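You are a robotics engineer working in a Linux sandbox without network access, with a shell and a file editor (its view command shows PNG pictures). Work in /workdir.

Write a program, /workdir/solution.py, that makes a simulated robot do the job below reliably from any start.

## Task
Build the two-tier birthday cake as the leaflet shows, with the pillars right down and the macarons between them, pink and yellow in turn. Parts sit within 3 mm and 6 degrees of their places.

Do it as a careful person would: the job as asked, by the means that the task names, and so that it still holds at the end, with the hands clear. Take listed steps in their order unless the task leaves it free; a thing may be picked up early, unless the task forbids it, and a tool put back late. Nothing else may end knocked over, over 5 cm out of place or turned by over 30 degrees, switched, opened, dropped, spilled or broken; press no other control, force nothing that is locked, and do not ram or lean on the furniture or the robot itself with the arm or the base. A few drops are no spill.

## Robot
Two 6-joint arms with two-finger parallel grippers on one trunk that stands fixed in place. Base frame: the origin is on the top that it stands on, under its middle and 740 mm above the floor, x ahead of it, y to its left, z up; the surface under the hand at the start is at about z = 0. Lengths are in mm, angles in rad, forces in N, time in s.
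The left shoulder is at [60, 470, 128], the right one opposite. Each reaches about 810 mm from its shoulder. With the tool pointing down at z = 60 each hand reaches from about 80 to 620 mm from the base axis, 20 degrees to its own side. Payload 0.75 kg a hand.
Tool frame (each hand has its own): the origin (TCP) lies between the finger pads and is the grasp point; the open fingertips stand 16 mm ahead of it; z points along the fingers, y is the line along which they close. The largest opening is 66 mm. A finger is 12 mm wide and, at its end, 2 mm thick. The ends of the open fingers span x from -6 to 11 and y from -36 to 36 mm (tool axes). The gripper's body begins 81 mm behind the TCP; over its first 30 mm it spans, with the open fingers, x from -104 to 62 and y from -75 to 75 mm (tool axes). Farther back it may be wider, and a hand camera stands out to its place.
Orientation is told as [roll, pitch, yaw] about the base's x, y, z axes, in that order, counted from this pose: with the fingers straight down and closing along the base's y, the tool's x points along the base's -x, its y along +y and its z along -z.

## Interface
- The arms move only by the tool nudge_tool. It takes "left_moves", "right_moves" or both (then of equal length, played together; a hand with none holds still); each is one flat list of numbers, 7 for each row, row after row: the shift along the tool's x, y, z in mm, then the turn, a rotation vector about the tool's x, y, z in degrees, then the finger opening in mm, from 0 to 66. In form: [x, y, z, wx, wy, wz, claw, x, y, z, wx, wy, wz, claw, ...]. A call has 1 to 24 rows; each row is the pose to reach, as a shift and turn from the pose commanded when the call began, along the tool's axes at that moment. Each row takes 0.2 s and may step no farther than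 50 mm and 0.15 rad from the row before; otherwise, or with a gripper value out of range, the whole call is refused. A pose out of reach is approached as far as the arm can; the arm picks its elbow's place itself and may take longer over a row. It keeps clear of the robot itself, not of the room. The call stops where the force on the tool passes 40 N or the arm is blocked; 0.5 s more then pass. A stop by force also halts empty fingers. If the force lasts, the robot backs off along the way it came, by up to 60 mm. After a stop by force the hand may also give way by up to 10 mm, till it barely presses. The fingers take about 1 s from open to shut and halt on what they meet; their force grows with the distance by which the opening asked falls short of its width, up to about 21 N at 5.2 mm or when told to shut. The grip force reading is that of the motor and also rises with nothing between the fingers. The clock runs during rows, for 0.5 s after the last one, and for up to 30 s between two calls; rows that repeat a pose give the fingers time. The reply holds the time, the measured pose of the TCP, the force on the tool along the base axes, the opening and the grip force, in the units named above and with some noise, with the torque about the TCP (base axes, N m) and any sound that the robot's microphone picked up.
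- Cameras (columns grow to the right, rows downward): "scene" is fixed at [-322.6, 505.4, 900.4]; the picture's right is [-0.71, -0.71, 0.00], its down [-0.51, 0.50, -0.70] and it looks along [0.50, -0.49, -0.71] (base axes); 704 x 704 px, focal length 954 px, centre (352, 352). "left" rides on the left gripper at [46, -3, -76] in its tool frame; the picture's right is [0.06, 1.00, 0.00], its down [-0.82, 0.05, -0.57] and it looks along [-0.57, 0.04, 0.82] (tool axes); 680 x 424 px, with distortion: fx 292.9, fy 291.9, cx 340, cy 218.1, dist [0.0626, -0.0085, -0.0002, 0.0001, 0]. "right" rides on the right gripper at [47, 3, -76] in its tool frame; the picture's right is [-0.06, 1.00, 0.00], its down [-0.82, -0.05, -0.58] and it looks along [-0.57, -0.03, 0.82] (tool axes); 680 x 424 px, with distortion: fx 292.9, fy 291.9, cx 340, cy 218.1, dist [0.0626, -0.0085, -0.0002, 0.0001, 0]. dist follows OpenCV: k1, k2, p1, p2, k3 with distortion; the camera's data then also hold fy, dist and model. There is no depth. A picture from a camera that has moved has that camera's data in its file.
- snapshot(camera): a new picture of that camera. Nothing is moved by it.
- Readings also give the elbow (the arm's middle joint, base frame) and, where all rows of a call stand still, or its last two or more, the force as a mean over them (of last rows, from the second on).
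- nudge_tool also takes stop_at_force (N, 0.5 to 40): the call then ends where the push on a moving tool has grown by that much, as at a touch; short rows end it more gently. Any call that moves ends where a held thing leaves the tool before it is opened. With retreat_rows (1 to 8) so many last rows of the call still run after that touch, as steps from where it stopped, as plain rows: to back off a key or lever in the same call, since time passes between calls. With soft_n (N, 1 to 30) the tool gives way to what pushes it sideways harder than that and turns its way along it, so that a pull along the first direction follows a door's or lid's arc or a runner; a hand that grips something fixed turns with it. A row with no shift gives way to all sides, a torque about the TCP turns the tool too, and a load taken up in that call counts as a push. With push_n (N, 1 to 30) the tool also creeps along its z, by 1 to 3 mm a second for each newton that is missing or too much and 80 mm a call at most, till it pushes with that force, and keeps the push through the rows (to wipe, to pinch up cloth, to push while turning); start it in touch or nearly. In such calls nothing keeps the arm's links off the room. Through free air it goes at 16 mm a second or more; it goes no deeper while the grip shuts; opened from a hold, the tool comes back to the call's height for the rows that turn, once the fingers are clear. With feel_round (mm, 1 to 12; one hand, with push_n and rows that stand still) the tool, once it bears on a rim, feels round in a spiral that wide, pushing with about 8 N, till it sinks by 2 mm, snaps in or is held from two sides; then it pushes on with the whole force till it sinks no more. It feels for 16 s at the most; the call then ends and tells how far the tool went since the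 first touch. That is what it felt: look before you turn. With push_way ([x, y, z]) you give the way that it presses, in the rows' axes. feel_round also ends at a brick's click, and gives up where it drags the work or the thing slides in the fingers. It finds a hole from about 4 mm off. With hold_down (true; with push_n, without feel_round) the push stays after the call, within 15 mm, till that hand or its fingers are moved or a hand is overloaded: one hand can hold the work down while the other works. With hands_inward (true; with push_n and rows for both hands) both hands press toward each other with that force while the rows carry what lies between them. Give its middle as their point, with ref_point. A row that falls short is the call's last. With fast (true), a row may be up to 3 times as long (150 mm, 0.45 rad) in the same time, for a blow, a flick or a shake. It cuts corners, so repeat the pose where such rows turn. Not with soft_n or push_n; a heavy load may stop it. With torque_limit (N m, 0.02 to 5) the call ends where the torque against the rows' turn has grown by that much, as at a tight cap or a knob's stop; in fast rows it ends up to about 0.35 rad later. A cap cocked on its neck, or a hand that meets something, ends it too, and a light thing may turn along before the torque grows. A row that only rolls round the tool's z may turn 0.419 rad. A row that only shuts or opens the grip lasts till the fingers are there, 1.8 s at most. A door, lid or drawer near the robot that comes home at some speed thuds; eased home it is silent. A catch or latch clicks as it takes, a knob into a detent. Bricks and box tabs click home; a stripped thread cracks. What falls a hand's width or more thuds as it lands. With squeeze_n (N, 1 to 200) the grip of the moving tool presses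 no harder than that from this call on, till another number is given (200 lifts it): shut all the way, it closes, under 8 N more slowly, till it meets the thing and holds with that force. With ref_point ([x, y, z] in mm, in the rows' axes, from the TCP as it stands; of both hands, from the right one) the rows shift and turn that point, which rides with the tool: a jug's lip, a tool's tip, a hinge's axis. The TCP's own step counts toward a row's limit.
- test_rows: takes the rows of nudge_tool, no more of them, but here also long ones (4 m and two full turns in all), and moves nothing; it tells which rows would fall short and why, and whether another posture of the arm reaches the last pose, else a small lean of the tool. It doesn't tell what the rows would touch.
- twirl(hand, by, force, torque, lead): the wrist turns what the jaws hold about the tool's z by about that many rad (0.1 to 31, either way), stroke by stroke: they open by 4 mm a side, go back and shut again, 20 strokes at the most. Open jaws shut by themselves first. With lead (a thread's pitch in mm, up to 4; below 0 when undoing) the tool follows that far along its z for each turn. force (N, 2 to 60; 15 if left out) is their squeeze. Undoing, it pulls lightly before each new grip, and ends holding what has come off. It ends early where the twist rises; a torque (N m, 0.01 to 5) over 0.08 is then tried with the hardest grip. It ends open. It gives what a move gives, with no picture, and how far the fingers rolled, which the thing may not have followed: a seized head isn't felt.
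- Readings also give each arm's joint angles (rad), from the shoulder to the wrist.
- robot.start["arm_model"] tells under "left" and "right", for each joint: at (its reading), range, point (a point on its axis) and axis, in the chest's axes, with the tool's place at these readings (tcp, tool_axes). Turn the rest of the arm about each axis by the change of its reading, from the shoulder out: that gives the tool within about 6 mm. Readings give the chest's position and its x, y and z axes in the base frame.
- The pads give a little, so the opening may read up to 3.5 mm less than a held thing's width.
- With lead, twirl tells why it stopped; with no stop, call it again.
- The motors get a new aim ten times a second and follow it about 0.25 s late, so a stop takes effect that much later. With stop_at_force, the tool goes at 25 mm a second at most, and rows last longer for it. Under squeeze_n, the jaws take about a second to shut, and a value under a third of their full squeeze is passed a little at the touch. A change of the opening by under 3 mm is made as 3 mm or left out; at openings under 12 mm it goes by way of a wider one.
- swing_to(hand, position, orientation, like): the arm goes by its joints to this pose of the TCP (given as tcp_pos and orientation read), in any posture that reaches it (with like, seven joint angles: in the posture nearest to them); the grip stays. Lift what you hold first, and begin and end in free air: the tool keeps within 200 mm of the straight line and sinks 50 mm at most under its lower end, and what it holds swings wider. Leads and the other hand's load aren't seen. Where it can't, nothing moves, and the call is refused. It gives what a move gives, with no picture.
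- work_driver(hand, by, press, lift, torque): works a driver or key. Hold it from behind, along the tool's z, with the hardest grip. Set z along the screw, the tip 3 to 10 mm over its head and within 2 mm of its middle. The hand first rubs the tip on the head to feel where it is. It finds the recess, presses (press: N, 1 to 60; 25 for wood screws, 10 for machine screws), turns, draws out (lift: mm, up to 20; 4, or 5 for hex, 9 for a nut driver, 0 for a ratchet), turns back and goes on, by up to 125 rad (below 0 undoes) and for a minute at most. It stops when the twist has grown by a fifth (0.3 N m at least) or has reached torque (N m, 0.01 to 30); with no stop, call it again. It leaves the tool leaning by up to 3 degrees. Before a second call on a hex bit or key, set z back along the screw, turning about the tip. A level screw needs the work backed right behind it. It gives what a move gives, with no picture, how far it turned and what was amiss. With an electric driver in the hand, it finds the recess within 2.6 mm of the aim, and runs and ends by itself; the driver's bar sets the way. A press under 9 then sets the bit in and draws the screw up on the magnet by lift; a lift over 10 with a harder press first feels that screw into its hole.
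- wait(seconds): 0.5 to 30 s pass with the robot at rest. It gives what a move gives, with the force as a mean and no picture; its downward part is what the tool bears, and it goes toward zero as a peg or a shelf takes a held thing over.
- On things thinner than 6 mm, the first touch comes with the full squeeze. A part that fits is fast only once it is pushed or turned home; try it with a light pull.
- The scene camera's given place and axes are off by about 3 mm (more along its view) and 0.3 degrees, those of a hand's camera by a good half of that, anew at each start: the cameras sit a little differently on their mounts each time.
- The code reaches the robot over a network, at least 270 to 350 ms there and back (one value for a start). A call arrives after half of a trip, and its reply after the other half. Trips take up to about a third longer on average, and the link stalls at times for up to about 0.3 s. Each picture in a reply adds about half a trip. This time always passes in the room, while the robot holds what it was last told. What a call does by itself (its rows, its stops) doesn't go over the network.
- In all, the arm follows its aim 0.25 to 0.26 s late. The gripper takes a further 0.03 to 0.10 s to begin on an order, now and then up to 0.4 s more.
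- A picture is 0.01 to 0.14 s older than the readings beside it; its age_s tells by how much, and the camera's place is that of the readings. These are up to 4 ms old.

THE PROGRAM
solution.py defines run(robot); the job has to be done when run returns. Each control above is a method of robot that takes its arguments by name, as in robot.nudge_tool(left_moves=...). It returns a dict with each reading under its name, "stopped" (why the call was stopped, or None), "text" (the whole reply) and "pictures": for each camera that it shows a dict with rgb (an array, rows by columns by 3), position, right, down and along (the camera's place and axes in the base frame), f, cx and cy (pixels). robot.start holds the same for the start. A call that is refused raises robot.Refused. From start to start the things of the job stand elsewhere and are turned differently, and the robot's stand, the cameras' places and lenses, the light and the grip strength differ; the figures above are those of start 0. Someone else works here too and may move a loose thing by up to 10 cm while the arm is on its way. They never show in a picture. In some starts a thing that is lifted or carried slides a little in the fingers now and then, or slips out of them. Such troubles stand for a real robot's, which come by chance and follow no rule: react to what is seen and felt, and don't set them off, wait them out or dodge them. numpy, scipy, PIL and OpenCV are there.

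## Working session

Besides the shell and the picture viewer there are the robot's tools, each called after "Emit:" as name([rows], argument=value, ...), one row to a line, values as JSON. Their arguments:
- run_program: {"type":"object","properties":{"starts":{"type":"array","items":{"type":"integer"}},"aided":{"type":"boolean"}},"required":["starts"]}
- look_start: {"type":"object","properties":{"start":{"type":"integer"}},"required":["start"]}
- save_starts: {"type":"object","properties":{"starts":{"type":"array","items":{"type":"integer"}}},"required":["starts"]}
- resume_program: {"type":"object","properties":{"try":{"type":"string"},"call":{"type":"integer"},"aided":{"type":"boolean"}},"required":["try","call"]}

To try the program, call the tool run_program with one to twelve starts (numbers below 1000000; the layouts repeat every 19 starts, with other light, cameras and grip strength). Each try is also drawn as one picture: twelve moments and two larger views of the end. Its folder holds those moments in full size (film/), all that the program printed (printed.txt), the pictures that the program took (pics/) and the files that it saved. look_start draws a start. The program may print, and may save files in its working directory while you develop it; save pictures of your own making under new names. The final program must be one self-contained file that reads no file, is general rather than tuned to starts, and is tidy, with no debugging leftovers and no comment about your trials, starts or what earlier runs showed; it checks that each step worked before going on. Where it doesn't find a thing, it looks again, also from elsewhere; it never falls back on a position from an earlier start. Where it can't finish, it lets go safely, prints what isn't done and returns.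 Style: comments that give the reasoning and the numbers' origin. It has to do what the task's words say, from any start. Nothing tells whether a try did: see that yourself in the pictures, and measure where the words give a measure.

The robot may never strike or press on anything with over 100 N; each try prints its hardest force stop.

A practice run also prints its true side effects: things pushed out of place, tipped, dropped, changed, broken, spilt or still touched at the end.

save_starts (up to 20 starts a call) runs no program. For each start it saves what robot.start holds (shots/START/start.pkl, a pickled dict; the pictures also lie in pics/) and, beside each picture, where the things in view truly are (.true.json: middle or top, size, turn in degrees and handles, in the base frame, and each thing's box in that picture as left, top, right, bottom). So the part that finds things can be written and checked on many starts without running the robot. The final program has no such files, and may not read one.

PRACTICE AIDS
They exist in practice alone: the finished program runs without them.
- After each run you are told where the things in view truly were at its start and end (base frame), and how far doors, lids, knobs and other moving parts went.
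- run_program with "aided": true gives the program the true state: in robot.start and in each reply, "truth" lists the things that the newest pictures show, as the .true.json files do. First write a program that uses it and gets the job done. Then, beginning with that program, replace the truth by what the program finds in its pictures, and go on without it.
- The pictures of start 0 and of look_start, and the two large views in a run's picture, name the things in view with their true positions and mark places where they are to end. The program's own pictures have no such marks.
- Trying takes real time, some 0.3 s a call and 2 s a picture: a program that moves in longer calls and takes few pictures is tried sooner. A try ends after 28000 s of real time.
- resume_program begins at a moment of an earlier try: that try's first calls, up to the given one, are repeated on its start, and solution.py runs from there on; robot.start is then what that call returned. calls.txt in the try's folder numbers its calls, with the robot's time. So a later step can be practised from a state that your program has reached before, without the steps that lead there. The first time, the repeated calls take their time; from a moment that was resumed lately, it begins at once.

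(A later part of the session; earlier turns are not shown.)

Emit:
run_program(starts=[95,96,100,83,84,85,86,87,88,89,90,91], aided=true)

```text
start 95: the program ran to its end; ended at 660 s after 285 calls; force stops 0; side effects: none; picture: runs/059_start95/film.png
truly, at the start (base frame, mm): large blue cake middle [265.0, -46.0, 35.0], turned -90.0 degrees; white cake pillar middle [96.0, 230.0, 59.0], turned -125.0 degrees; white cake pillar middle [70.0, 193.0, 59.0], turned -125.0 degrees; white cake pillar middle [44.0, 156.0, 59.0], turned -125.0 degrees; pink macaron middle [67.0, -107.0, 11.0], turned -16.0 degrees; yellow macaron middle [204.0, -205.0, 11.0], turned -86.0 degrees; pink macaron middle [261.0, -478.0, 11.0], turned -76.0 degrees; yellow macaron middle [214.0, -386.0, 11.0], turned 76.0 degrees; small white cake middle [299.0, -274.0, 69.0], turned -106.0 degrees; red candle middle [327.0, 275.0, 45.0], turned -64.0 degrees; red candle middle [345.0, 239.0, 45.0], turned -64.0 degrees; red candle middle [380.0, 167.0, 45.0], turned -64.0 degrees; red candle middle [398.0, 131.0, 45.0], turned -64.0 degrees; gold star topper middle [211.0, 407.0, 6.0], turned 178.0 degrees; steel riser ring middle [299.0, -274.0, 25.0], turned -106.0 degrees; cake leaflet middle [552.0, -142.0, 133.0], turned -93.0 degrees
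truly, at the end (base frame, mm): large blue cake middle [265.0, -46.0, 35.0], turned -90.0 degrees; white cake pillar middle [96.0, 230.0, 59.0], turned -125.0 degrees; white cake pillar middle [70.0, 193.0, 59.0], turned -125.0 degrees; white cake pillar middle [44.0, 156.0, 59.0], turned -125.0 degrees; pink macaron middle [67.0, -107.0, 11.0], turned -16.0 degrees; yellow macaron middle [204.0, -205.0, 11.0], turned -86.0 degrees; pink macaron middle [261.0, -478.0, 11.0], turned -76.0 degrees; yellow macaron middle [214.0, -386.0, 11.0], turned 76.0 degrees; small white cake middle [291.0, -269.0, 69.0], turned -105.0 degrees; red candle middle [327.0, 275.0, 45.0], turned -64.0 degrees; red candle middle [345.0, 239.0, 45.0], turned -64.0 degrees; red candle middle [380.0, 167.0, 45.0], turned -64.0 degrees; red candle middle [398.0, 131.0, 45.0], turned -64.0 degrees; gold star topper middle [211.0, 407.0, 6.0], turned 178.0 degrees; steel riser ring middle [290.0, -271.0, 25.0], turned -109.0 degrees; candle block middle [363.0, 203.0, 13.0], turned -64.0 degrees

start 96: the program ran to its end; ended at 662 s after 285 calls; force stops 0; side effects: tc upper broken; picture: runs/059_start96/film.png
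truly, at the start (base frame, mm): large blue cake middle [299.0, 59.0, 35.0], turned -92.0 degrees; white cake pillar middle [221.0, 380.0, 59.0], turned -100.0 degrees; white cake pillar middle [213.0, 336.0, 59.0], turned -100.0 degrees; white cake pillar middle [205.0, 291.0, 59.0], turned -100.0 degrees; white cake pillar middle [197.0, 247.0, 59.0], turned -100.0 degrees; pink macaron middle [351.0, -106.0, 11.0], turned -82.0 degrees; yellow macaron middle [178.0, -178.0, 11.0], turned -75.0 degrees; pink macaron middle [144.0, -273.0, 11.0], turned -129.0 degrees; yellow macaron middle [207.0, -266.0, 11.0], turned -84.0 degrees; small white cake middle [356.0, -193.0, 69.0], turned -102.0 degrees; red candle middle [337.0, 411.0, 45.0], turned -69.0 degrees; red candle middle [352.0, 373.0, 45.0], turned -69.0 degrees; red candle middle [380.0, 298.0, 45.0], turned -69.0 degrees; red candle middle [394.0, 261.0, 45.0], turned -69.0 degrees; gold star topper middle [440.0, 256.0, 6.0], turned -166.0 degrees; candle block middle [366.0, 336.0, 13.0], turned -69.0 degrees
truly, at the end (base frame, mm): large blue cake middle [299.0, 59.0, 35.0], turned -92.0 degrees; white cake pillar middle [221.0, 380.0, 59.0], turned -100.0 degrees; white cake pillar middle [213.0, 336.0, 59.0], turned -100.0 degrees; white cake pillar middle [205.0, 291.0, 59.0], turned -100.0 degrees; white cake pillar middle [197.0, 247.0, 59.0], turned -100.0 degrees; pink macaron middle [351.0, -106.0, 11.0], turned -82.0 degrees; yellow macaron middle [178.0, -178.0, 11.0], turned -75.0 degrees; pink macaron middle [144.0, -273.0, 11.0], turned -129.0 degrees; yellow macaron middle [207.0, -266.0, 11.0], turned -84.0 degrees; small white cake middle [357.0, -196.0, 71.0], turned -105.0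 degrees; red candle middle [337.0, 411.0, 45.0], turned -69.0 degrees; red candle middle [352.0, 373.0, 45.0], turned -69.0 degrees; red candle middle [380.0, 298.0, 45.0], turned -69.0 degrees; red candle middle [394.0, 261.0, 45.0], turned -69.0 degrees; gold star topper middle [440.0, 256.0, 6.0], turned -166.0 degrees; pillar block middle [209.0, 314.0, 18.0], turned -100.0 degrees

start 100: the program ran to its end; ended at 649 s after 287 calls; force stops 0; side effects: none; picture: runs/059_start100/film.png
truly, at the start (base frame, mm): large blue cake middle [223.0, 12.0, 35.0], turned -90.0 degrees; white cake pillar middle [133.0, 321.0, 59.0], turned -60.0 degrees; white cake pillar middle [156.0, 282.0, 59.0], turned -60.0 degrees; white cake pillar middle [179.0, 243.0, 59.0], turned -60.0 degrees; white cake pillar middle [202.0, 204.0, 59.0], turned -60.0 degrees; pink macaron middle [119.0, -168.0, 11.0], turned -81.0 degrees; yellow macaron middle [236.0, -153.0, 11.0], turned 92.0 degrees; pink macaron middle [61.0, -297.0, 11.0], turned -10.0 degrees; yellow macaron middle [289.0, -360.0, 11.0], turned -66.0 degrees; small white cake middle [277.0, -246.0, 69.0], turned -93.0 degrees; red candle middle [283.0, 365.0, 45.0], turned -85.0 degrees; red candle middle [286.0, 326.0, 45.0], turned -85.0 degrees; red candle middle [293.0, 246.0, 45.0], turned -85.0 degrees; red candle middle [297.0, 206.0, 45.0], turned -85.0 degrees; gold star topper middle [393.0, 118.0, 6.0], turned -39.0 degrees; cake leaflet middle [544.0, -50.0, 133.0], turned -89.0 degrees
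truly, at the end (base frame, mm): large blue cake middle [223.0, 12.0, 35.0], turned -90.0 degrees; white cake pillar middle [133.0, 321.0, 59.0], turned -60.0 degrees; white cake pillar middle [156.0, 282.0, 59.0], turned -60.0 degrees; white cake pillar middle [179.0, 243.0, 59.0], turned -60.0 degrees; white cake pillar middle [202.0, 204.0, 59.0], turned -60.0 degrees; pink macaron middle [119.0, -168.0, 11.0], turned -81.0 degrees; yellow macaron middle [236.0, -153.0, 11.0], turned 92.0 degrees; pink macaron middle [61.0, -297.0, 11.0], turned -10.0 degrees; yellow macaron middle [289.0, -360.0, 11.0], turned -66.0 degrees; small white cake middle [278.0, -253.0, 69.0], turned -92.0 degrees; red candle middle [283.0, 365.0, 45.0], turned -85.0 degrees; red candle middle [286.0, 326.0, 45.0], turned -85.0 degrees; red candle middle [293.0, 246.0, 45.0], turned -85.0 degrees; red candle middle [297.0, 206.0, 45.0], turned -85.0 degrees; gold star topper middle [393.0, 118.0, 6.0], turned -39.0 degrees; candle block middle [290.0, 286.0, 13.0], turned -85.0 degrees

start 83: the program ran to its end; ended at 652 s after 289 calls; force stops 0; side effects: tc upper broken; picture: runs/059_start83/film.png
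truly, at the start (base frame, mm): large blue cake middle [243.0, 63.0, 35.0], turned -94.0 degrees; white cake pillar middle [182.0, 365.0, 59.0], turned -74.0 degrees; white cake pillar middle [194.0, 322.0, 59.0], turned -74.0 degrees; white cake pillar middle [206.0, 278.0, 59.0], turned -74.0 degrees; white cake pillar middle [218.0, 235.0, 59.0], turned -74.0 degrees; pink macaron middle [146.0, -119.0, 11.0], turned -65.0 degrees; yellow macaron middle [210.0, -155.0, 11.0], turned -82.0 degrees; pink macaron middle [260.0, -353.0, 11.0], turned -49.0 degrees; yellow macaron middle [146.0, -215.0, 11.0], turned -157.0 degrees; small white cake middle [329.0, -174.0, 69.0], turned -70.0 degrees; red candle middle [337.0, 417.0, 45.0], turned -95.0 degrees; red candle middle [334.0, 377.0, 45.0], turned -95.0 degrees; red candle middle [327.0, 297.0, 45.0], turned -95.0 degrees; red candle middle [323.0, 257.0, 45.0], turned -95.0 degrees; gold star topper middle [429.0, 378.0, 6.0], turned -177.0 degrees; steel riser ring middle [329.0, -174.0, 25.0], turned -70.0 degrees
truly, at the end (base frame, mm): large blue cake middle [243.0, 63.0, 35.0], turned -94.0 degrees; white cake pillar middle [182.0, 365.0, 59.0], turned -74.0 degrees; white cake pillar middle [194.0, 322.0, 59.0], turned -74.0 degrees; white cake pillar middle [206.0, 278.0, 59.0], turned -74.0 degrees; white cake pillar middle [218.0, 235.0, 59.0], turned -74.0 degrees; pink macaron middle [146.0, -119.0, 11.0], turned -65.0 degrees; yellow macaron middle [210.0, -155.0, 11.0], turned -82.0 degrees; pink macaron middle [260.0, -353.0, 11.0], turned -49.0 degrees; yellow macaron middle [146.0, -215.0, 11.0], turned -157.0 degrees; small white cake middle [331.0, -176.0, 73.0], turned -74.0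 degrees; red candle middle [337.0, 417.0, 45.0], turned -95.0 degrees; red candle middle [334.0, 377.0, 45.0], turned -95.0 degrees; red candle middle [327.0, 297.0, 45.0], turned -95.0 degrees; red candle middle [323.0, 257.0, 45.0], turned -95.0 degrees; gold star topper middle [429.0, 378.0, 6.0], turned -177.0 degrees; candle block middle [330.0, 337.0, 13.0], turned -95.0 degrees

start 84: the program ran to its end; ended at 619 s after 280 calls; force stops 0; side effects: tc upper broken; picture: runs/059_start84/film.png
truly, at the start (base frame, mm): large blue cake middle [310.0, 0.0, 35.0], turned -90.0 degrees; white cake pillar middle [169.0, 345.0, 59.0], turned -92.0 degrees; white cake pillar middle [168.0, 300.0, 59.0], turned -92.0 degrees; white cake pillar middle [166.0, 255.0, 59.0], turned -92.0 degrees; white cake pillar middle [164.0, 210.0, 59.0], turned -92.0 degrees; pink macaron middle [122.0, -129.0, 11.0], turned -169.0 degrees; yellow macaron middle [159.0, -238.0, 11.0], turned -95.0 degrees; pink macaron middle [119.0, -348.0, 11.0], turned -79.0 degrees; yellow macaron middle [210.0, -335.0, 11.0], turned -124.0 degrees; small white cake middle [329.0, -261.0, 69.0], turned -113.0 degrees; red candle middle [393.0, 324.0, 45.0], turned -117.0 degrees; red candle middle [375.0, 288.0, 45.0], turned -117.0 degrees; red candle middle [339.0, 217.0, 45.0], turned -117.0 degrees; red candle middle [321.0, 181.0, 45.0], turned -117.0 degrees; gold star topper middle [268.0, 311.0, 6.0], turned 163.0 degrees; candle block middle [357.0, 252.0, 13.0], turned -117.0 degrees
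truly, at the end (base frame, mm): large blue cake middle [310.0, 0.0, 35.0], turned -90.0 degrees; white cake pillar middle [169.0, 345.0, 59.0], turned -92.0 degrees; white cake pillar middle [168.0, 300.0, 59.0], turned -92.0 degrees; white cake pillar middle [166.0, 255.0, 59.0], turned -92.0 degrees; white cake pillar middle [164.0, 210.0, 59.0], turned -92.0 degrees; pink macaron middle [122.0, -129.0, 11.0], turned -169.0 degrees; yellow macaron middle [159.0, -238.0, 11.0], turned -95.0 degrees; pink macaron middle [119.0, -348.0, 11.0], turned -79.0 degrees; yellow macaron middle [210.0, -335.0, 11.0], turned -124.0 degrees; small white cake middle [348.0, -263.0, 74.0], turned -133.0 degrees; red candle middle [393.0, 324.0, 45.0], turned -117.0 degrees; red candle middle [375.0, 288.0, 45.0], turned -117.0 degrees; red candle middle [339.0, 217.0, 45.0], turned -117.0 degrees; red candle middle [321.0, 181.0, 45.0], turned -117.0 degrees; gold star topper middle [268.0, 311.0, 6.0], turned 163.0 degrees; steel riser ring middle [317.0, -275.0, 25.0], turned -111.0 degrees

start 85: the program ran to its end; ended at 611 s after 272 calls; force stops 0; side effects: tc upper broken; picture: runs/059_start85/film.png
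truly, at the start (base frame, mm): large blue cake middle [350.0, 57.0, 35.0], turned -88.0 degrees; white cake pillar middle [203.0, 370.0, 59.0], turned -80.0 degrees; white cake pillar middle [211.0, 326.0, 59.0], turned -80.0 degrees; white cake pillar middle [219.0, 282.0, 59.0], turned -80.0 degrees; white cake pillar middle [227.0, 238.0, 59.0], turned -80.0 degrees; pink macaron middle [169.0, -30.0, 11.0], turned 86.0 degrees; yellow macaron middle [221.0, -125.0, 11.0], turned -88.0 degrees; pink macaron middle [208.0, -304.0, 11.0], turned -112.0 degrees; yellow macaron middle [346.0, -294.0, 11.0], turned -81.0 degrees; small white cake middle [387.0, -197.0, 69.0], turned -127.0 degrees; red candle middle [358.0, 431.0, 45.0], turned -92.0 degrees; red candle middle [357.0, 391.0, 45.0], turned -92.0 degrees; red candle middle [355.0, 311.0, 45.0], turned -92.0 degrees; red candle middle [353.0, 271.0, 45.0], turned -92.0 degrees; gold star topper middle [475.0, 270.0, 6.0], turned 174.0 degrees; candle block middle [356.0, 351.0, 13.0], turned -92.0 degrees
truly, at the end (base frame, mm): large blue cake middle [350.0, 57.0, 35.0], turned -88.0 degrees; white cake pillar middle [203.0, 370.0, 59.0], turned -80.0 degrees; white cake pillar middle [211.0, 326.0, 59.0], turned -80.0 degrees; white cake pillar middle [219.0, 282.0, 59.0], turned -80.0 degrees; white cake pillar middle [227.0, 238.0, 59.0], turned -80.0 degrees; pink macaron middle [169.0, -30.0, 11.0], turned 86.0 degrees; yellow macaron middle [221.0, -125.0, 11.0], turned -88.0 degrees; pink macaron middle [208.0, -304.0, 11.0], turned -112.0 degrees; yellow macaron middle [346.0, -294.0, 11.0], turned -81.0 degrees; small white cake middle [327.0, -163.0, 54.0], turned -105.0 degrees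; red candle middle [358.0, 431.0, 45.0], turned -92.0 degrees; red candle middle [357.0, 391.0, 45.0], turned -92.0 degrees; red candle middle [355.0, 311.0, 45.0], turned -92.0 degrees; red candle middle [353.0, 271.0, 45.0], turned -92.0 degrees; gold star topper middle [475.0, 270.0, 6.0], turned 174.0 degrees; pillar block middle [215.0, 304.0, 18.0], turned -80.0 degrees

start 86: the program ran to its end; ended at 623 s after 287 calls; force stops 0; side effects: none; picture: runs/059_start86/film.png
truly, at the start (base frame, mm): large blue cake middle [319.0, -41.0, 35.0], turned -180.0 degrees; white cake pillar middle [201.0, 270.0, 59.0], turned -70.0 degrees; white cake pillar middle [217.0, 228.0, 59.0], turned -70.0 degrees; white cake pillar middle [232.0, 186.0, 59.0], turned -70.0 degrees; white cake pillar middle [248.0, 144.0, 59.0], turned -70.0 degrees; pink macaron middle [149.0, -114.0, 11.0], turned -73.0 degrees; yellow macaron middle [145.0, -225.0, 11.0], turned -83.0 degrees; pink macaron middle [199.0, -311.0, 11.0], turned 68.0 degrees; yellow macaron middle [381.0, -389.0, 11.0], turned -56.0 degrees; small white cake middle [373.0, -278.0, 69.0], turned -98.0 degrees; red candle middle [429.0, 298.0, 45.0], turned -119.0 degrees; red candle middle [410.0, 263.0, 45.0], turned -119.0 degrees; red candle middle [371.0, 193.0, 45.0], turned -119.0 degrees; red candle middle [351.0, 158.0, 45.0], turned -119.0 degrees; gold star topper middle [312.0, 287.0, 6.0], turned -124.0 degrees; candle block middle [390.0, 228.0, 13.0], turned -119.0 degrees
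truly, at the end (base frame, mm): large blue cake middle [319.0, -41.0, 35.0], turned -180.0 degrees; white cake pillar middle [201.0, 270.0, 59.0], turned -70.0 degrees; white cake pillar middle [217.0, 228.0, 59.0], turned -70.0 degrees; white cake pillar middle [232.0, 186.0, 59.0], turned -70.0 degrees; white cake pillar middle [248.0, 144.0, 59.0], turned -70.0 degrees; pink macaron middle [149.0, -114.0, 11.0], turned -73.0 degrees; yellow macaron middle [145.0, -225.0, 11.0], turned -83.0 degrees; pink macaron middle [199.0, -311.0, 11.0], turned 68.0 degrees; yellow macaron middle [381.0, -389.0, 11.0], turned -56.0 degrees; small white cake middle [375.0, -290.0, 69.0], turned -99.0 degrees; red candle middle [429.0, 298.0, 45.0], turned -119.0 degrees; red candle middle [410.0, 263.0, 45.0], turned -119.0 degrees; red candle middle [371.0, 193.0, 45.0], turned -119.0 degrees; red candle middle [351.0, 158.0, 45.0], turned -119.0 degrees; gold star topper middle [312.0, 287.0, 6.0], turned -124.0 degrees; steel riser ring middle [374.0, -288.0, 25.0], turned -97.0 degrees

start 87: the program ran to its end; ended at 660 s after 287 calls; force stops 0; side effects: none; picture: runs/059_start87/film.png
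truly, at the start (base frame, mm): large blue cake middle [323.0, 7.0, 35.0], turned -95.0 degrees; white cake pillar middle [266.0, 342.0, 59.0], turned -101.0 degrees; white cake pillar middle [258.0, 297.0, 59.0], turned -101.0 degrees; white cake pillar middle [249.0, 253.0, 59.0], turned -101.0 degrees; white cake pillar middle [240.0, 209.0, 59.0], turned -101.0 degrees; pink macaron middle [152.0, -164.0, 11.0], turned -155.0 degrees; yellow macaron middle [222.0, -241.0, 11.0], turned -104.0 degrees; pink macaron middle [331.0, -394.0, 11.0], turned 143.0 degrees; yellow macaron middle [234.0, -171.0, 11.0], turned -111.0 degrees; small white cake middle [349.0, -235.0, 69.0], turned -66.0 degrees; red candle middle [391.0, 348.0, 45.0], turned -71.0 degrees; red candle middle [404.0, 310.0, 45.0], turned -71.0 degrees; red candle middle [430.0, 234.0, 45.0], turned -71.0 degrees; red candle middle [443.0, 196.0, 45.0], turned -71.0 degrees; gold star topper middle [140.0, 244.0, 6.0], turned 14.0 degrees; pillar block middle [253.0, 275.0, 18.0], turned -101.0 degrees
truly, at the end (base frame, mm): large blue cake middle [323.0, 7.0, 35.0], turned -95.0 degrees; white cake pillar middle [266.0, 342.0, 59.0], turned -101.0 degrees; white cake pillar middle [258.0, 297.0, 59.0], turned -101.0 degrees; white cake pillar middle [249.0, 253.0, 59.0], turned -101.0 degrees; white cake pillar middle [240.0, 209.0, 59.0], turned -101.0 degrees; pink macaron middle [152.0, -164.0, 11.0], turned -155.0 degrees; yellow macaron middle [222.0, -241.0, 11.0], turned -104.0 degrees; pink macaron middle [331.0, -394.0, 11.0], turned 143.0 degrees; yellow macaron middle [234.0, -171.0, 11.0], turned -111.0 degrees; small white cake middle [356.0, -249.0, 69.0], turned -68.0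 degrees; red candle middle [391.0, 348.0, 45.0], turned -71.0 degrees; red candle middle [404.0, 310.0, 45.0], turned -71.0 degrees; red candle middle [430.0, 234.0, 45.0], turned -71.0 degrees; red candle middle [443.0, 196.0, 45.0], turned -71.0 degrees; gold star topper middle [140.0, 244.0, 6.0], turned 14.0 degrees; pillar block middle [253.0, 275.0, 18.0], turned -101.0 degrees

start 88: the program ran to its end; ended at 650 s after 291 calls; force stops 0; side effects: none; picture: runs/059_start88/film.png
truly, at the start (base frame, mm): large blue cake middle [316.0, -49.0, 35.0], turned -91.0 degrees; white cake pillar middle [148.0, 204.0, 59.0], turned -108.0 degrees; white cake pillar middle [135.0, 161.0, 59.0], turned -108.0 degrees; white cake pillar middle [121.0, 118.0, 59.0], turned -108.0 degrees; white cake pillar middle [107.0, 75.0, 59.0], turned -108.0 degrees; pink macaron middle [190.0, -224.0, 11.0], turned -85.0 degrees; yellow macaron middle [226.0, -297.0, 11.0], turned -102.0 degrees; pink macaron middle [296.0, -384.0, 11.0], turned -87.0 degrees; yellow macaron middle [120.0, -315.0, 11.0], turned -73.0 degrees; small white cake middle [390.0, -312.0, 69.0], turned -89.0 degrees; red candle middle [265.0, 276.0, 45.0], turned -90.0 degrees; red candle middle [265.0, 236.0, 45.0], turned -90.0 degrees; red candle middle [264.0, 156.0, 45.0], turned -90.0 degrees; red candle middle [264.0, 116.0, 45.0], turned -90.0 degrees; gold star topper middle [388.0, 296.0, 6.0], turned 58.0 degrees; candle block middle [265.0, 196.0, 13.0], turned -90.0 degrees
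truly, at the end (base frame, mm): large blue cake middle [316.0, -49.0, 35.0], turned -91.0 degrees; white cake pillar middle [148.0, 204.0, 59.0], turned -108.0 degrees; white cake pillar middle [135.0, 161.0, 59.0], turned -108.0 degrees; white cake pillar middle [121.0, 118.0, 59.0], turned -108.0 degrees; white cake pillar middle [107.0, 75.0, 59.0], turned -108.0 degrees; pink macaron middle [190.0, -224.0, 11.0], turned -85.0 degrees; yellow macaron middle [226.0, -297.0, 11.0], turned -102.0 degrees; pink macaron middle [296.0, -384.0, 11.0], turned -87.0 degrees; yellow macaron middle [120.0, -315.0, 11.0], turned -73.0 degrees; small white cake middle [391.0, -320.0, 69.0], turned -90.0 degrees; red candle middle [265.0, 276.0, 45.0], turned -90.0 degrees; red candle middle [265.0, 236.0, 45.0], turned -90.0 degrees; red candle middle [264.0, 156.0, 45.0], turned -90.0 degrees; red candle middle [264.0, 116.0, 45.0], turned -90.0 degrees; gold star topper middle [388.0, 296.0, 6.0], turned 58.0 degrees; steel riser ring middle [392.0, -319.0, 25.0], turned -87.0 degrees

start 89: the program ran to its end; ended at 670 s after 287 calls; force stops 0; side effects: tc upper broken; picture: runs/059_start89/film.png
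truly, at the start (base frame, mm): large blue cake middle [318.0, -31.0, 35.0], turned -88.0 degrees; white cake pillar middle [307.0, 279.0, 59.0], turned -91.0 degrees; white cake pillar middle [306.0, 234.0, 59.0], turned -91.0 degrees; white cake pillar middle [306.0, 189.0, 59.0], turned -91.0 degrees; white cake pillar middle [306.0, 144.0, 59.0], turned -91.0 degrees; pink macaron middle [150.0, -185.0, 11.0], turned 150.0 degrees; yellow macaron middle [265.0, -229.0, 11.0], turned -77.0 degrees; pink macaron middle [181.0, -407.0, 11.0], turned -93.0 degrees; yellow macaron middle [170.0, -331.0, 11.0], turned -119.0 degrees; small white cake middle [381.0, -314.0, 69.0], turned -97.0 degrees; red candle middle [495.0, 287.0, 45.0], turned -107.0 degrees; red candle middle [483.0, 249.0, 45.0], turned -107.0 degrees; red candle middle [459.0, 173.0, 45.0], turned -107.0 degrees; red candle middle [448.0, 134.0, 45.0], turned -107.0 degrees; gold star topper middle [127.0, 231.0, 6.0], turned 136.0 degrees; pillar block middle [306.0, 211.0, 18.0], turned -91.0 degrees
truly, at the end (base frame, mm): large blue cake middle [318.0, -31.0, 35.0], turned -88.0 degrees; white cake pillar middle [307.0, 279.0, 59.0], turned -91.0 degrees; white cake pillar middle [306.0, 234.0, 59.0], turned -91.0 degrees; white cake pillar middle [306.0, 189.0, 59.0], turned -91.0 degrees; white cake pillar middle [306.0, 144.0, 59.0], turned -91.0 degrees; pink macaron middle [150.0, -185.0, 11.0], turned 150.0 degrees; yellow macaron middle [265.0, -229.0, 11.0], turned -77.0 degrees; pink macaron middle [181.0, -407.0, 11.0], turned -93.0 degrees; yellow macaron middle [170.0, -331.0, 11.0], turned -119.0 degrees; small white cake middle [392.0, -319.0, 72.0], turned -102.0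 degrees; red candle middle [495.0, 287.0, 45.0], turned -107.0 degrees; red candle middle [483.0, 249.0, 45.0], turned -107.0 degrees; red candle middle [459.0, 173.0, 45.0], turned -107.0 degrees; red candle middle [448.0, 134.0, 45.0], turned -107.0 degrees; gold star topper middle [127.0, 231.0, 6.0], turned 136.0 degrees; steel riser ring middle [375.0, -329.0, 25.0], turned -98.0 degrees

start 90: the program ran to its end; ended at 651 s after 285 calls; force stops 0; side effects: tc upper broken; picture: runs/059_start90/film.png
truly, at the start (base frame, mm): large blue cake middle [203.0, -37.0, 35.0], turned -95.0 degrees; white cake pillar middle [157.0, 299.0, 59.0], turned -115.0 degrees; white cake pillar middle [138.0, 258.0, 59.0], turned -115.0 degrees; white cake pillar middle [119.0, 217.0, 59.0], turned -115.0 degrees; white cake pillar middle [100.0, 176.0, 59.0], turned -115.0 degrees; pink macaron middle [-1.0, -113.0, 11.0], turned 38.0 degrees; yellow macaron middle [219.0, -240.0, 11.0], turned -93.0 degrees; pink macaron middle [139.0, -298.0, 11.0], turned -95.0 degrees; yellow macaron middle [62.0, -284.0, 11.0], turned 136.0 degrees; small white cake middle [253.0, -330.0, 69.0], turned -114.0 degrees; red candle middle [255.0, 308.0, 45.0], turned -81.0 degrees; red candle middle [261.0, 269.0, 45.0], turned -75.0 degrees; red candle middle [274.0, 189.0, 45.0], turned -81.0 degrees; red candle middle [280.0, 150.0, 45.0], turned -81.0 degrees; gold star topper middle [342.0, 265.0, 6.0], turned -38.0 degrees; cake leaflet middle [479.0, 13.0, 133.0], turned -98.0 degrees
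truly, at the end (base frame, mm): large blue cake middle [203.0, -37.0, 35.0], turned -95.0 degrees; white cake pillar middle [157.0, 299.0, 59.0], turned -115.0 degrees; white cake pillar middle [138.0, 258.0, 59.0], turned -115.0 degrees; white cake pillar middle [119.0, 217.0, 59.0], turned -115.0 degrees; white cake pillar middle [100.0, 176.0, 59.0], turned -115.0 degrees; pink macaron middle [-1.0, -113.0, 11.0], turned 38.0 degrees; yellow macaron middle [219.0, -240.0, 11.0], turned -93.0 degrees; pink macaron middle [139.0, -298.0, 11.0], turned -95.0 degrees; yellow macaron middle [62.0, -284.0, 11.0], turned 136.0 degrees; small white cake middle [252.0, -334.0, 71.0], turned -112.0 degrees; red candle middle [255.0, 308.0, 45.0], turned -81.0 degrees; red candle middle [261.0, 269.0, 45.0], turned -75.0 degrees; red candle middle [274.0, 189.0, 45.0], turned -81.0 degrees; red candle middle [280.0, 150.0, 45.0], turned -81.0 degrees; gold star topper middle [342.0, 265.0, 6.0], turned -38.0 degrees; steel riser ring middle [255.0, -335.0, 25.0], turned -113.0 degrees

start 91: the program ran to its end; ended at 640 s after 286 calls; force stops 0; side effects: none; picture: runs/059_start91/film.png
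truly, at the start (base frame, mm): large blue cake middle [254.0, -12.0, 35.0], turned -85.0 degrees; white cake pillar middle [174.0, 299.0, 59.0], turned -111.0 degrees; white cake pillar middle [158.0, 257.0, 59.0], turned -111.0 degrees; white cake pillar middle [142.0, 215.0, 59.0], turned -111.0 degrees; white cake pillar middle [126.0, 173.0, 59.0], turned -111.0 degrees; pink macaron middle [279.0, -179.0, 11.0], turned -73.0 degrees; yellow macaron middle [228.0, -241.0, 11.0], turned -82.0 degrees; pink macaron middle [345.0, -386.0, 11.0], turned -121.0 degrees; yellow macaron middle [168.0, -234.0, 11.0], turned -90.0 degrees; small white cake middle [384.0, -281.0, 69.0], turned -78.0 degrees; red candle middle [363.0, 306.0, 45.0], turned -64.0 degrees; red candle middle [380.0, 270.0, 45.0], turned -64.0 degrees; red candle middle [415.0, 198.0, 45.0], turned -64.0 degrees; red candle middle [433.0, 162.0, 45.0], turned -64.0 degrees; gold star topper middle [241.0, 415.0, 6.0], turned -135.0 degrees; steel riser ring middle [384.0, -281.0, 25.0], turned -78.0 degrees
truly, at the end (base frame, mm): large blue cake middle [254.0, -12.0, 35.0], turned -85.0 degrees; white cake pillar middle [174.0, 299.0, 59.0], turned -111.0 degrees; white cake pillar middle [158.0, 257.0, 59.0], turned -111.0 degrees; white cake pillar middle [142.0, 215.0, 59.0], turned -111.0 degrees; white cake pillar middle [126.0, 173.0, 59.0], turned -111.0 degrees; pink macaron middle [279.0, -179.0, 11.0], turned -73.0 degrees; yellow macaron middle [228.0, -241.0, 11.0], turned -82.0 degrees; pink macaron middle [345.0, -386.0, 11.0], turned -121.0 degrees; yellow macaron middle [168.0, -234.0, 11.0], turned -90.0 degrees; small white cake middle [387.0, -289.0, 69.0], turned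 -78.0 degrees; red candle middle [363.0, 306.0, 45.0], turned -64.0 degrees; red candle middle [380.0, 270.0, 45.0], turned -64.0 degrees; red candle middle [415.0, 198.0, 45.0], turned -64.0 degrees; red candle middle [433.0, 162.0, 45.0], turned -64.0 degrees; gold star topper middle [241.0, 415.0, 6.0], turned -135.0 degrees; steel riser ring middle [387.0, -288.0, 25.0], turned -76.0 degrees
```

```bash
cd /workdir && for s in 96 83 84; do echo "## $s"; grep -E 'strength right|TRACE|SETBACK|STATE after' runs/059_start$s/dbg.txt | cut -c1-900 | sed 's/riser.*known//'; done
```

```text
## 96
strength right 25.0
TRACE pick |L1.0 59:10.9/14.2 59:8.4/11.4 |L1.5 59:8.1/10.6 |L2.0 58:7.8/4.2 |L2.5 58:8.1/3.8 60:8.1/4.9 |L3.0 60:8.1/4.1 |L3.5 60:8.1/5.7 |L4.0 60:8.1/4.8 |L4.5 60:8.1/4.7 |L5.0 60:8.1/4.4 |L5.5 60:8.1/5.0 62:8.1/4.6 65:8.1/4.8 66:8.1/4.6 67:7.6/6.2 71:7.6/6.1 73:8.7/7.4 75:8.7/7.7 76:8.7/8.1 78:8.7/7.9 81:8.7/7.8 86:8.7/8.2 88:8.7/7.7 95:8.7/7.8 100:8.7/8.2
TRACE carry |L5.5 98:8.7/7.9 173:8.7/7.7 171:8.7/7.5 173:8.7/8.0 174:8.7/7.7 175:9.0/7.7 146:9.0/7.8
TRACE back |L5.5 169:9.0/8.1 170:9.0/7.7 99:9.0/7.9 73:8.7/7.5
STATE after tier [([358.0, -194.0, 71.0], 2, -106.0)]  True squash 0.136 TRUE [358.0, -194.0, 71.0] tilt 2 yaw -106.0 est-true [4.5 5.8 0.2]
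TRACE pick |L1.0 56:9.5/3.7 56:9.5/2.8 |L1.5 56:9.5/3.4 |L2.0 56:9.5/3.7 |L2.5 56:9.5/3.4 59:9.2/2.2 |L3.0 59:9.0/1.8 60:8.7/1.2 63:9.2/2.9 |L3.5 63:9.2/2.8 65:8.1/22.3 |L4.0 65:5.9/15.4 |L4.5 64:7.3/7.0 |L5.0 65:8.1/6.2 |L5.5 64:8.1/6.6 65:8.1/6.6 68:8.1/6.2 70:8.1/6.0 73:8.1/5.9 75:8.1/6.1 76:8.1/6.2 79:8.1/5.6 83:8.1/5.8 88:8.1/5.6 91:8.1/6.5 95:8.1/5.5
TRACE carry |L5.5 96:8.1/6.3 133:8.1/5.6 176:7.8/5.6 175:7.8/4.8 176:7.8/5.0 176:7.8/5.2 177:7.8/4.8 146:7.8/5.5
TRACE back |L5.5 169:7.8/5.3 172:7.8/5.4 100:7.8/5.3 70:7.8/5.5
STATE after tier [([359.0, -195.0, 71.0], 2, -108.0)]  True squash 0.171 TRUE [359.0, -195.0, 71.0] tilt 2 yaw -108.0 est-true [ 5.1  5.1 -0.4]
TRACE pick |L1.0 57:8.4/1.4 57:8.7/2.0 |L1.5 57:8.7/2.1 |L2.0 57:8.7/2.8 |L2.5 57:8.7/2.6 58:8.7/3.2 |L3.0 58:8.7/2.4 60:9.0/3.7 |L3.5 61:8.7/3.0 |L4.0 61:8.7/2.5 61:6.7/19.3 |L4.5 61:6.2/17.1 |L5.0 61:6.2/17.0 |L5.5 61:6.2/16.6 62:6.2/16.7 66:6.2/17.0 68:6.2/17.4 68:6.2/17.6 73:6.4/17.4 74:6.2/17.2 76:6.4/17.0 80:6.4/17.3 83:6.4/17.2 87:6.4/17.1 91:6.4/17.2 96:6.4/17.4
TRACE carry |L5.5 98:6.4/17.7 174:6.4/17.8 173:6.4/17.7 175:6.4/17.8 174:6.4/17.3 177:6.4/17.9 148:6.4/18.1
TRACE back |L5.5 169:6.4/17.8 171:6.4/17.7 98:6.4/17.4 69:6.2/16.7
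STATE after tier [([357.0, -196.0, 71.0], 4, -105.0)]  True squash 0.227 TRUE [357.0, -196.0, 71.0] tilt 4 yaw -105.0 est-true [ 4.9  5.1 -1. ]
## 83
strength right 23.0
TRACE pick |L1.0 61:11.4/2.5 61:11.3/2.9 |L1.5 61:11.3/2.5 |L2.0 61:11.3/2.4 |L2.5 61:11.3/3.1 59:11.4/2.3 |L3.0 59:11.3/2.5 62:11.3/2.7 |L3.5 62:11.2/2.3 65:11.2/2.3 67:11.1/1.4 69:11.1/2.4 71:11.3/1.6 73:11.4/2.2 75:11.6/2.7 77:12.0/4.9 |L4.0 77:12.0/4.6 |L4.5 77:12.0/3.9 |L5.0 77:12.0/4.2 |L5.5 76:12.0/4.3 78:12.3/6.2 80:12.6/6.1 86:12.7/7.0 90:12.7/7.3 94:12.7/6.9 98:12.7/6.6
TRACE carry |L5.5 97:12.7/6.7 174:12.7/6.9 172:12.7/7.0 173:12.7/7.4 174:12.7/6.5 172:12.7/6.6 151:12.7/7.0
TRACE back |L5.5 174:12.7/6.9 175:12.7/7.0 125:12.7/7.2 86:12.7/7.4 72:10.7/4.2
STATE after tier [([331.0, -178.0, 69.0], 0, -73.0)]  True squash -0.000 TRUE [331.0, -178.0, 69.0] tilt 0 yaw -73.0 est-true [6.8 3.5 4. ]
TRACE pick |L1.0 61:10.1/12.2 61:9.9/3.0 |L1.5 61:10.0/3.6 |L2.0 61:10.0/3.2 |L2.5 61:10.1/3.7 62:9.9/4.0 |L3.0 62:10.1/4.5 |L3.5 62:9.9/3.5 |L4.0 62:9.8/3.4 |L4.5 62:9.6/2.9 63:9.8/3.0 65:9.5/3.0 67:9.5/3.7 |L5.0 67:9.4/3.2 68:9.6/4.5 |L5.5 68:9.5/4.0 70:9.8/3.9 74:9.9/5.0 75:10.1/5.4 75:10.3/6.4 80:10.5/6.2 84:10.5/6.6 85:10.5/6.3 89:10.5/7.5 94:10.5/6.8 98:10.5/6.2
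TRACE carry |L5.5 98:10.5/6.6 175:10.5/7.4 172:10.5/7.0 175:10.5/7.1 172:10.5/7.0 176:10.5/7.0 150:10.5/7.3
TRACE back |L5.5 173:10.5/7.2 174:10.5/6.9 104:10.5/6.7 71:9.6/4.1
STATE after tier [([334.0, -181.0, 70.0], 1, -73.0)]  True squash 0.041 TRUE [334.0, -181.0, 70.0] tilt 1 yaw -73.0 est-true [7.3 2.6 1.7]
TRACE pick |L1.0 57:13.1/1.2 57:13.1/1.2 |L1.5 57:13.0/2.0 |L2.0 57:9.4/17.7 |L2.5 57:7.4/13.8 58:6.8/11.3 |L3.0 59:6.6/11.5 |L3.5 59:6.6/11.1 |L4.0 59:6.5/10.6 |L4.5 59:6.5/10.1 |L5.0 59:6.5/11.6 |L5.5 59:6.5/10.4 62:6.8/11.2 63:5.6/4.5 67:5.5/4.3 66:6.2/7.6 70:6.4/7.9 72:6.4/8.1 74:6.4/8.2 75:6.4/8.4 78:6.4/8.4 81:6.4/8.4 84:6.4/8.0 88:6.4/8.0 92:6.4/7.8 98:6.4/7.9
TRACE carry |L5.5 97:6.4/8.0 172:6.4/7.6 171:6.4/8.2 172:6.4/7.7 171:6.2/7.6 174:6.2/7.8 146:6.2/7.8
TRACE back |L5.5 170:6.2/8.2 173:6.2/7.4 102:6.2/7.9 68:6.2/7.2
STATE after tier [([331.0, -176.0, 73.0], 5, -74.0)]  True squash 0.148 TRUE [331.0, -176.0, 73.0] tilt 5 yaw -74.0 est-true [ 7.4  2.  -3.1]
## 84
strength right 23.5
TRACE pick |L1.0 59:9.9/13.4 59:9.6/3.8 |L1.5 59:9.9/3.9 |L2.0 59:9.9/4.3 |L2.5 59:9.9/3.8 60:9.9/4.2 |L3.0 60:9.9/4.2 |L3.5 60:9.9/3.8 |L4.0 60:9.9/4.0 |L4.5 60:9.9/4.0 |L5.0 60:9.9/3.8 64:9.9/4.0 66:9.6/6.6 |L5.5 65:8.7/2.9 67:9.3/5.1 68:9.0/4.8 71:9.3/6.3 73:9.6/6.2 75:9.9/6.8 76:9.9/7.4 80:9.9/7.2 82:9.9/7.5 85:9.9/6.9 90:9.9/7.4 96:9.9/7.1 99:9.9/7.3
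TRACE carry |L5.5 98:9.9/7.5 176:9.9/7.3 174:9.9/7.0 176:9.9/6.9 174:9.9/7.0 176:9.9/7.6 150:9.9/7.9
TRACE back |L5.5 173:9.9/7.0 175:9.9/7.5 126:9.9/7.2 87:9.9/7.9 71:9.3/5.4
STATE after tier [([329.0, -265.0, 70.0], 1, -114.0)]  True squash 0.032 TRUE [329.0, -265.0, 70.0] tilt 1 yaw -114.0 est-true [ 4.4 -0.3  1.8]
TRACE pick |L1.0 58:11.9/0.7 58:11.9/0.8 |L1.5 58:11.9/1.6 |L2.0 58:9.3/19.8 |L2.5 58:7.5/13.7 61:7.0/10.8 |L3.0 61:6.7/10.5 |L3.5 62:6.4/3.4 |L4.0 61:6.7/4.5 |L4.5 61:6.7/4.5 |L5.0 61:6.7/4.8 |L5.5 61:6.7/4.9 63:6.7/5.0 65:7.0/6.5 66:6.7/4.6 69:7.2/6.5 71:7.2/7.1 72:7.2/6.0 75:7.2/6.6 78:7.2/6.2 80:7.2/6.8 82:7.2/6.7 85:7.2/6.6 90:7.2/6.4 95:7.2/6.9 98:7.2/6.1
TRACE carry |L5.5 96:7.2/6.2 136:7.2/6.7 176:7.2/6.4 174:7.2/6.8 174:7.2/6.7 176:7.2/6.9 177:7.2/6.7 148:7.2/6.6
TRACE back |L5.5 172:7.2/6.2 174:7.2/6.4 124:7.2/6.3 86:7.2/6.3 70:7.2/6.1
STATE after tier [([327.0, -262.0, 72.0], 5, -113.0)]  True squash 0.128 TRUE [327.0, -262.0, 72.0] tilt 5 yaw -113.0 est-true [ 3.4 -1.  -1.9]
TRACE pick |L1.0 55:7.8/24.2 55:6.4/19.9 |L1.5 55:6.7/3.4 |L2.0 55:7.0/4.6 |L2.5 55:7.0/4.6 59:6.7/2.0 61:7.2/3.5 |L3.0 61:7.0/2.8 |L3.5 61:7.0/2.7 62:7.0/2.7 65:7.0/1.1 66:9.6/5.2 |L4.0 66:9.3/4.1 |L4.5 66:9.3/4.2 |L5.0 66:9.3/3.9 68:9.3/4.5 |L5.5 68:9.6/5.6 70:9.9/6.1 73:9.3/5.2 74:9.6/5.1 76:9.9/6.3 79:10.1/7.3 82:10.1/6.6 87:11.9/7.9 92:13.0/8.0 97:13.9/7.7
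TRACE trouble |L5.5 97:14.5/6.9 171:17.1/7.1
!!! SETBACK 2 the top tier is not held well
STATE after tier [([348.0, -263.0, 74.0], 6, -133.0)]  True squash -0.007 TRUE [348.0, -263.0, 74.0] tilt 6 yaw -133.0 est-true [ 1.9 -1.6 -5.3]
```

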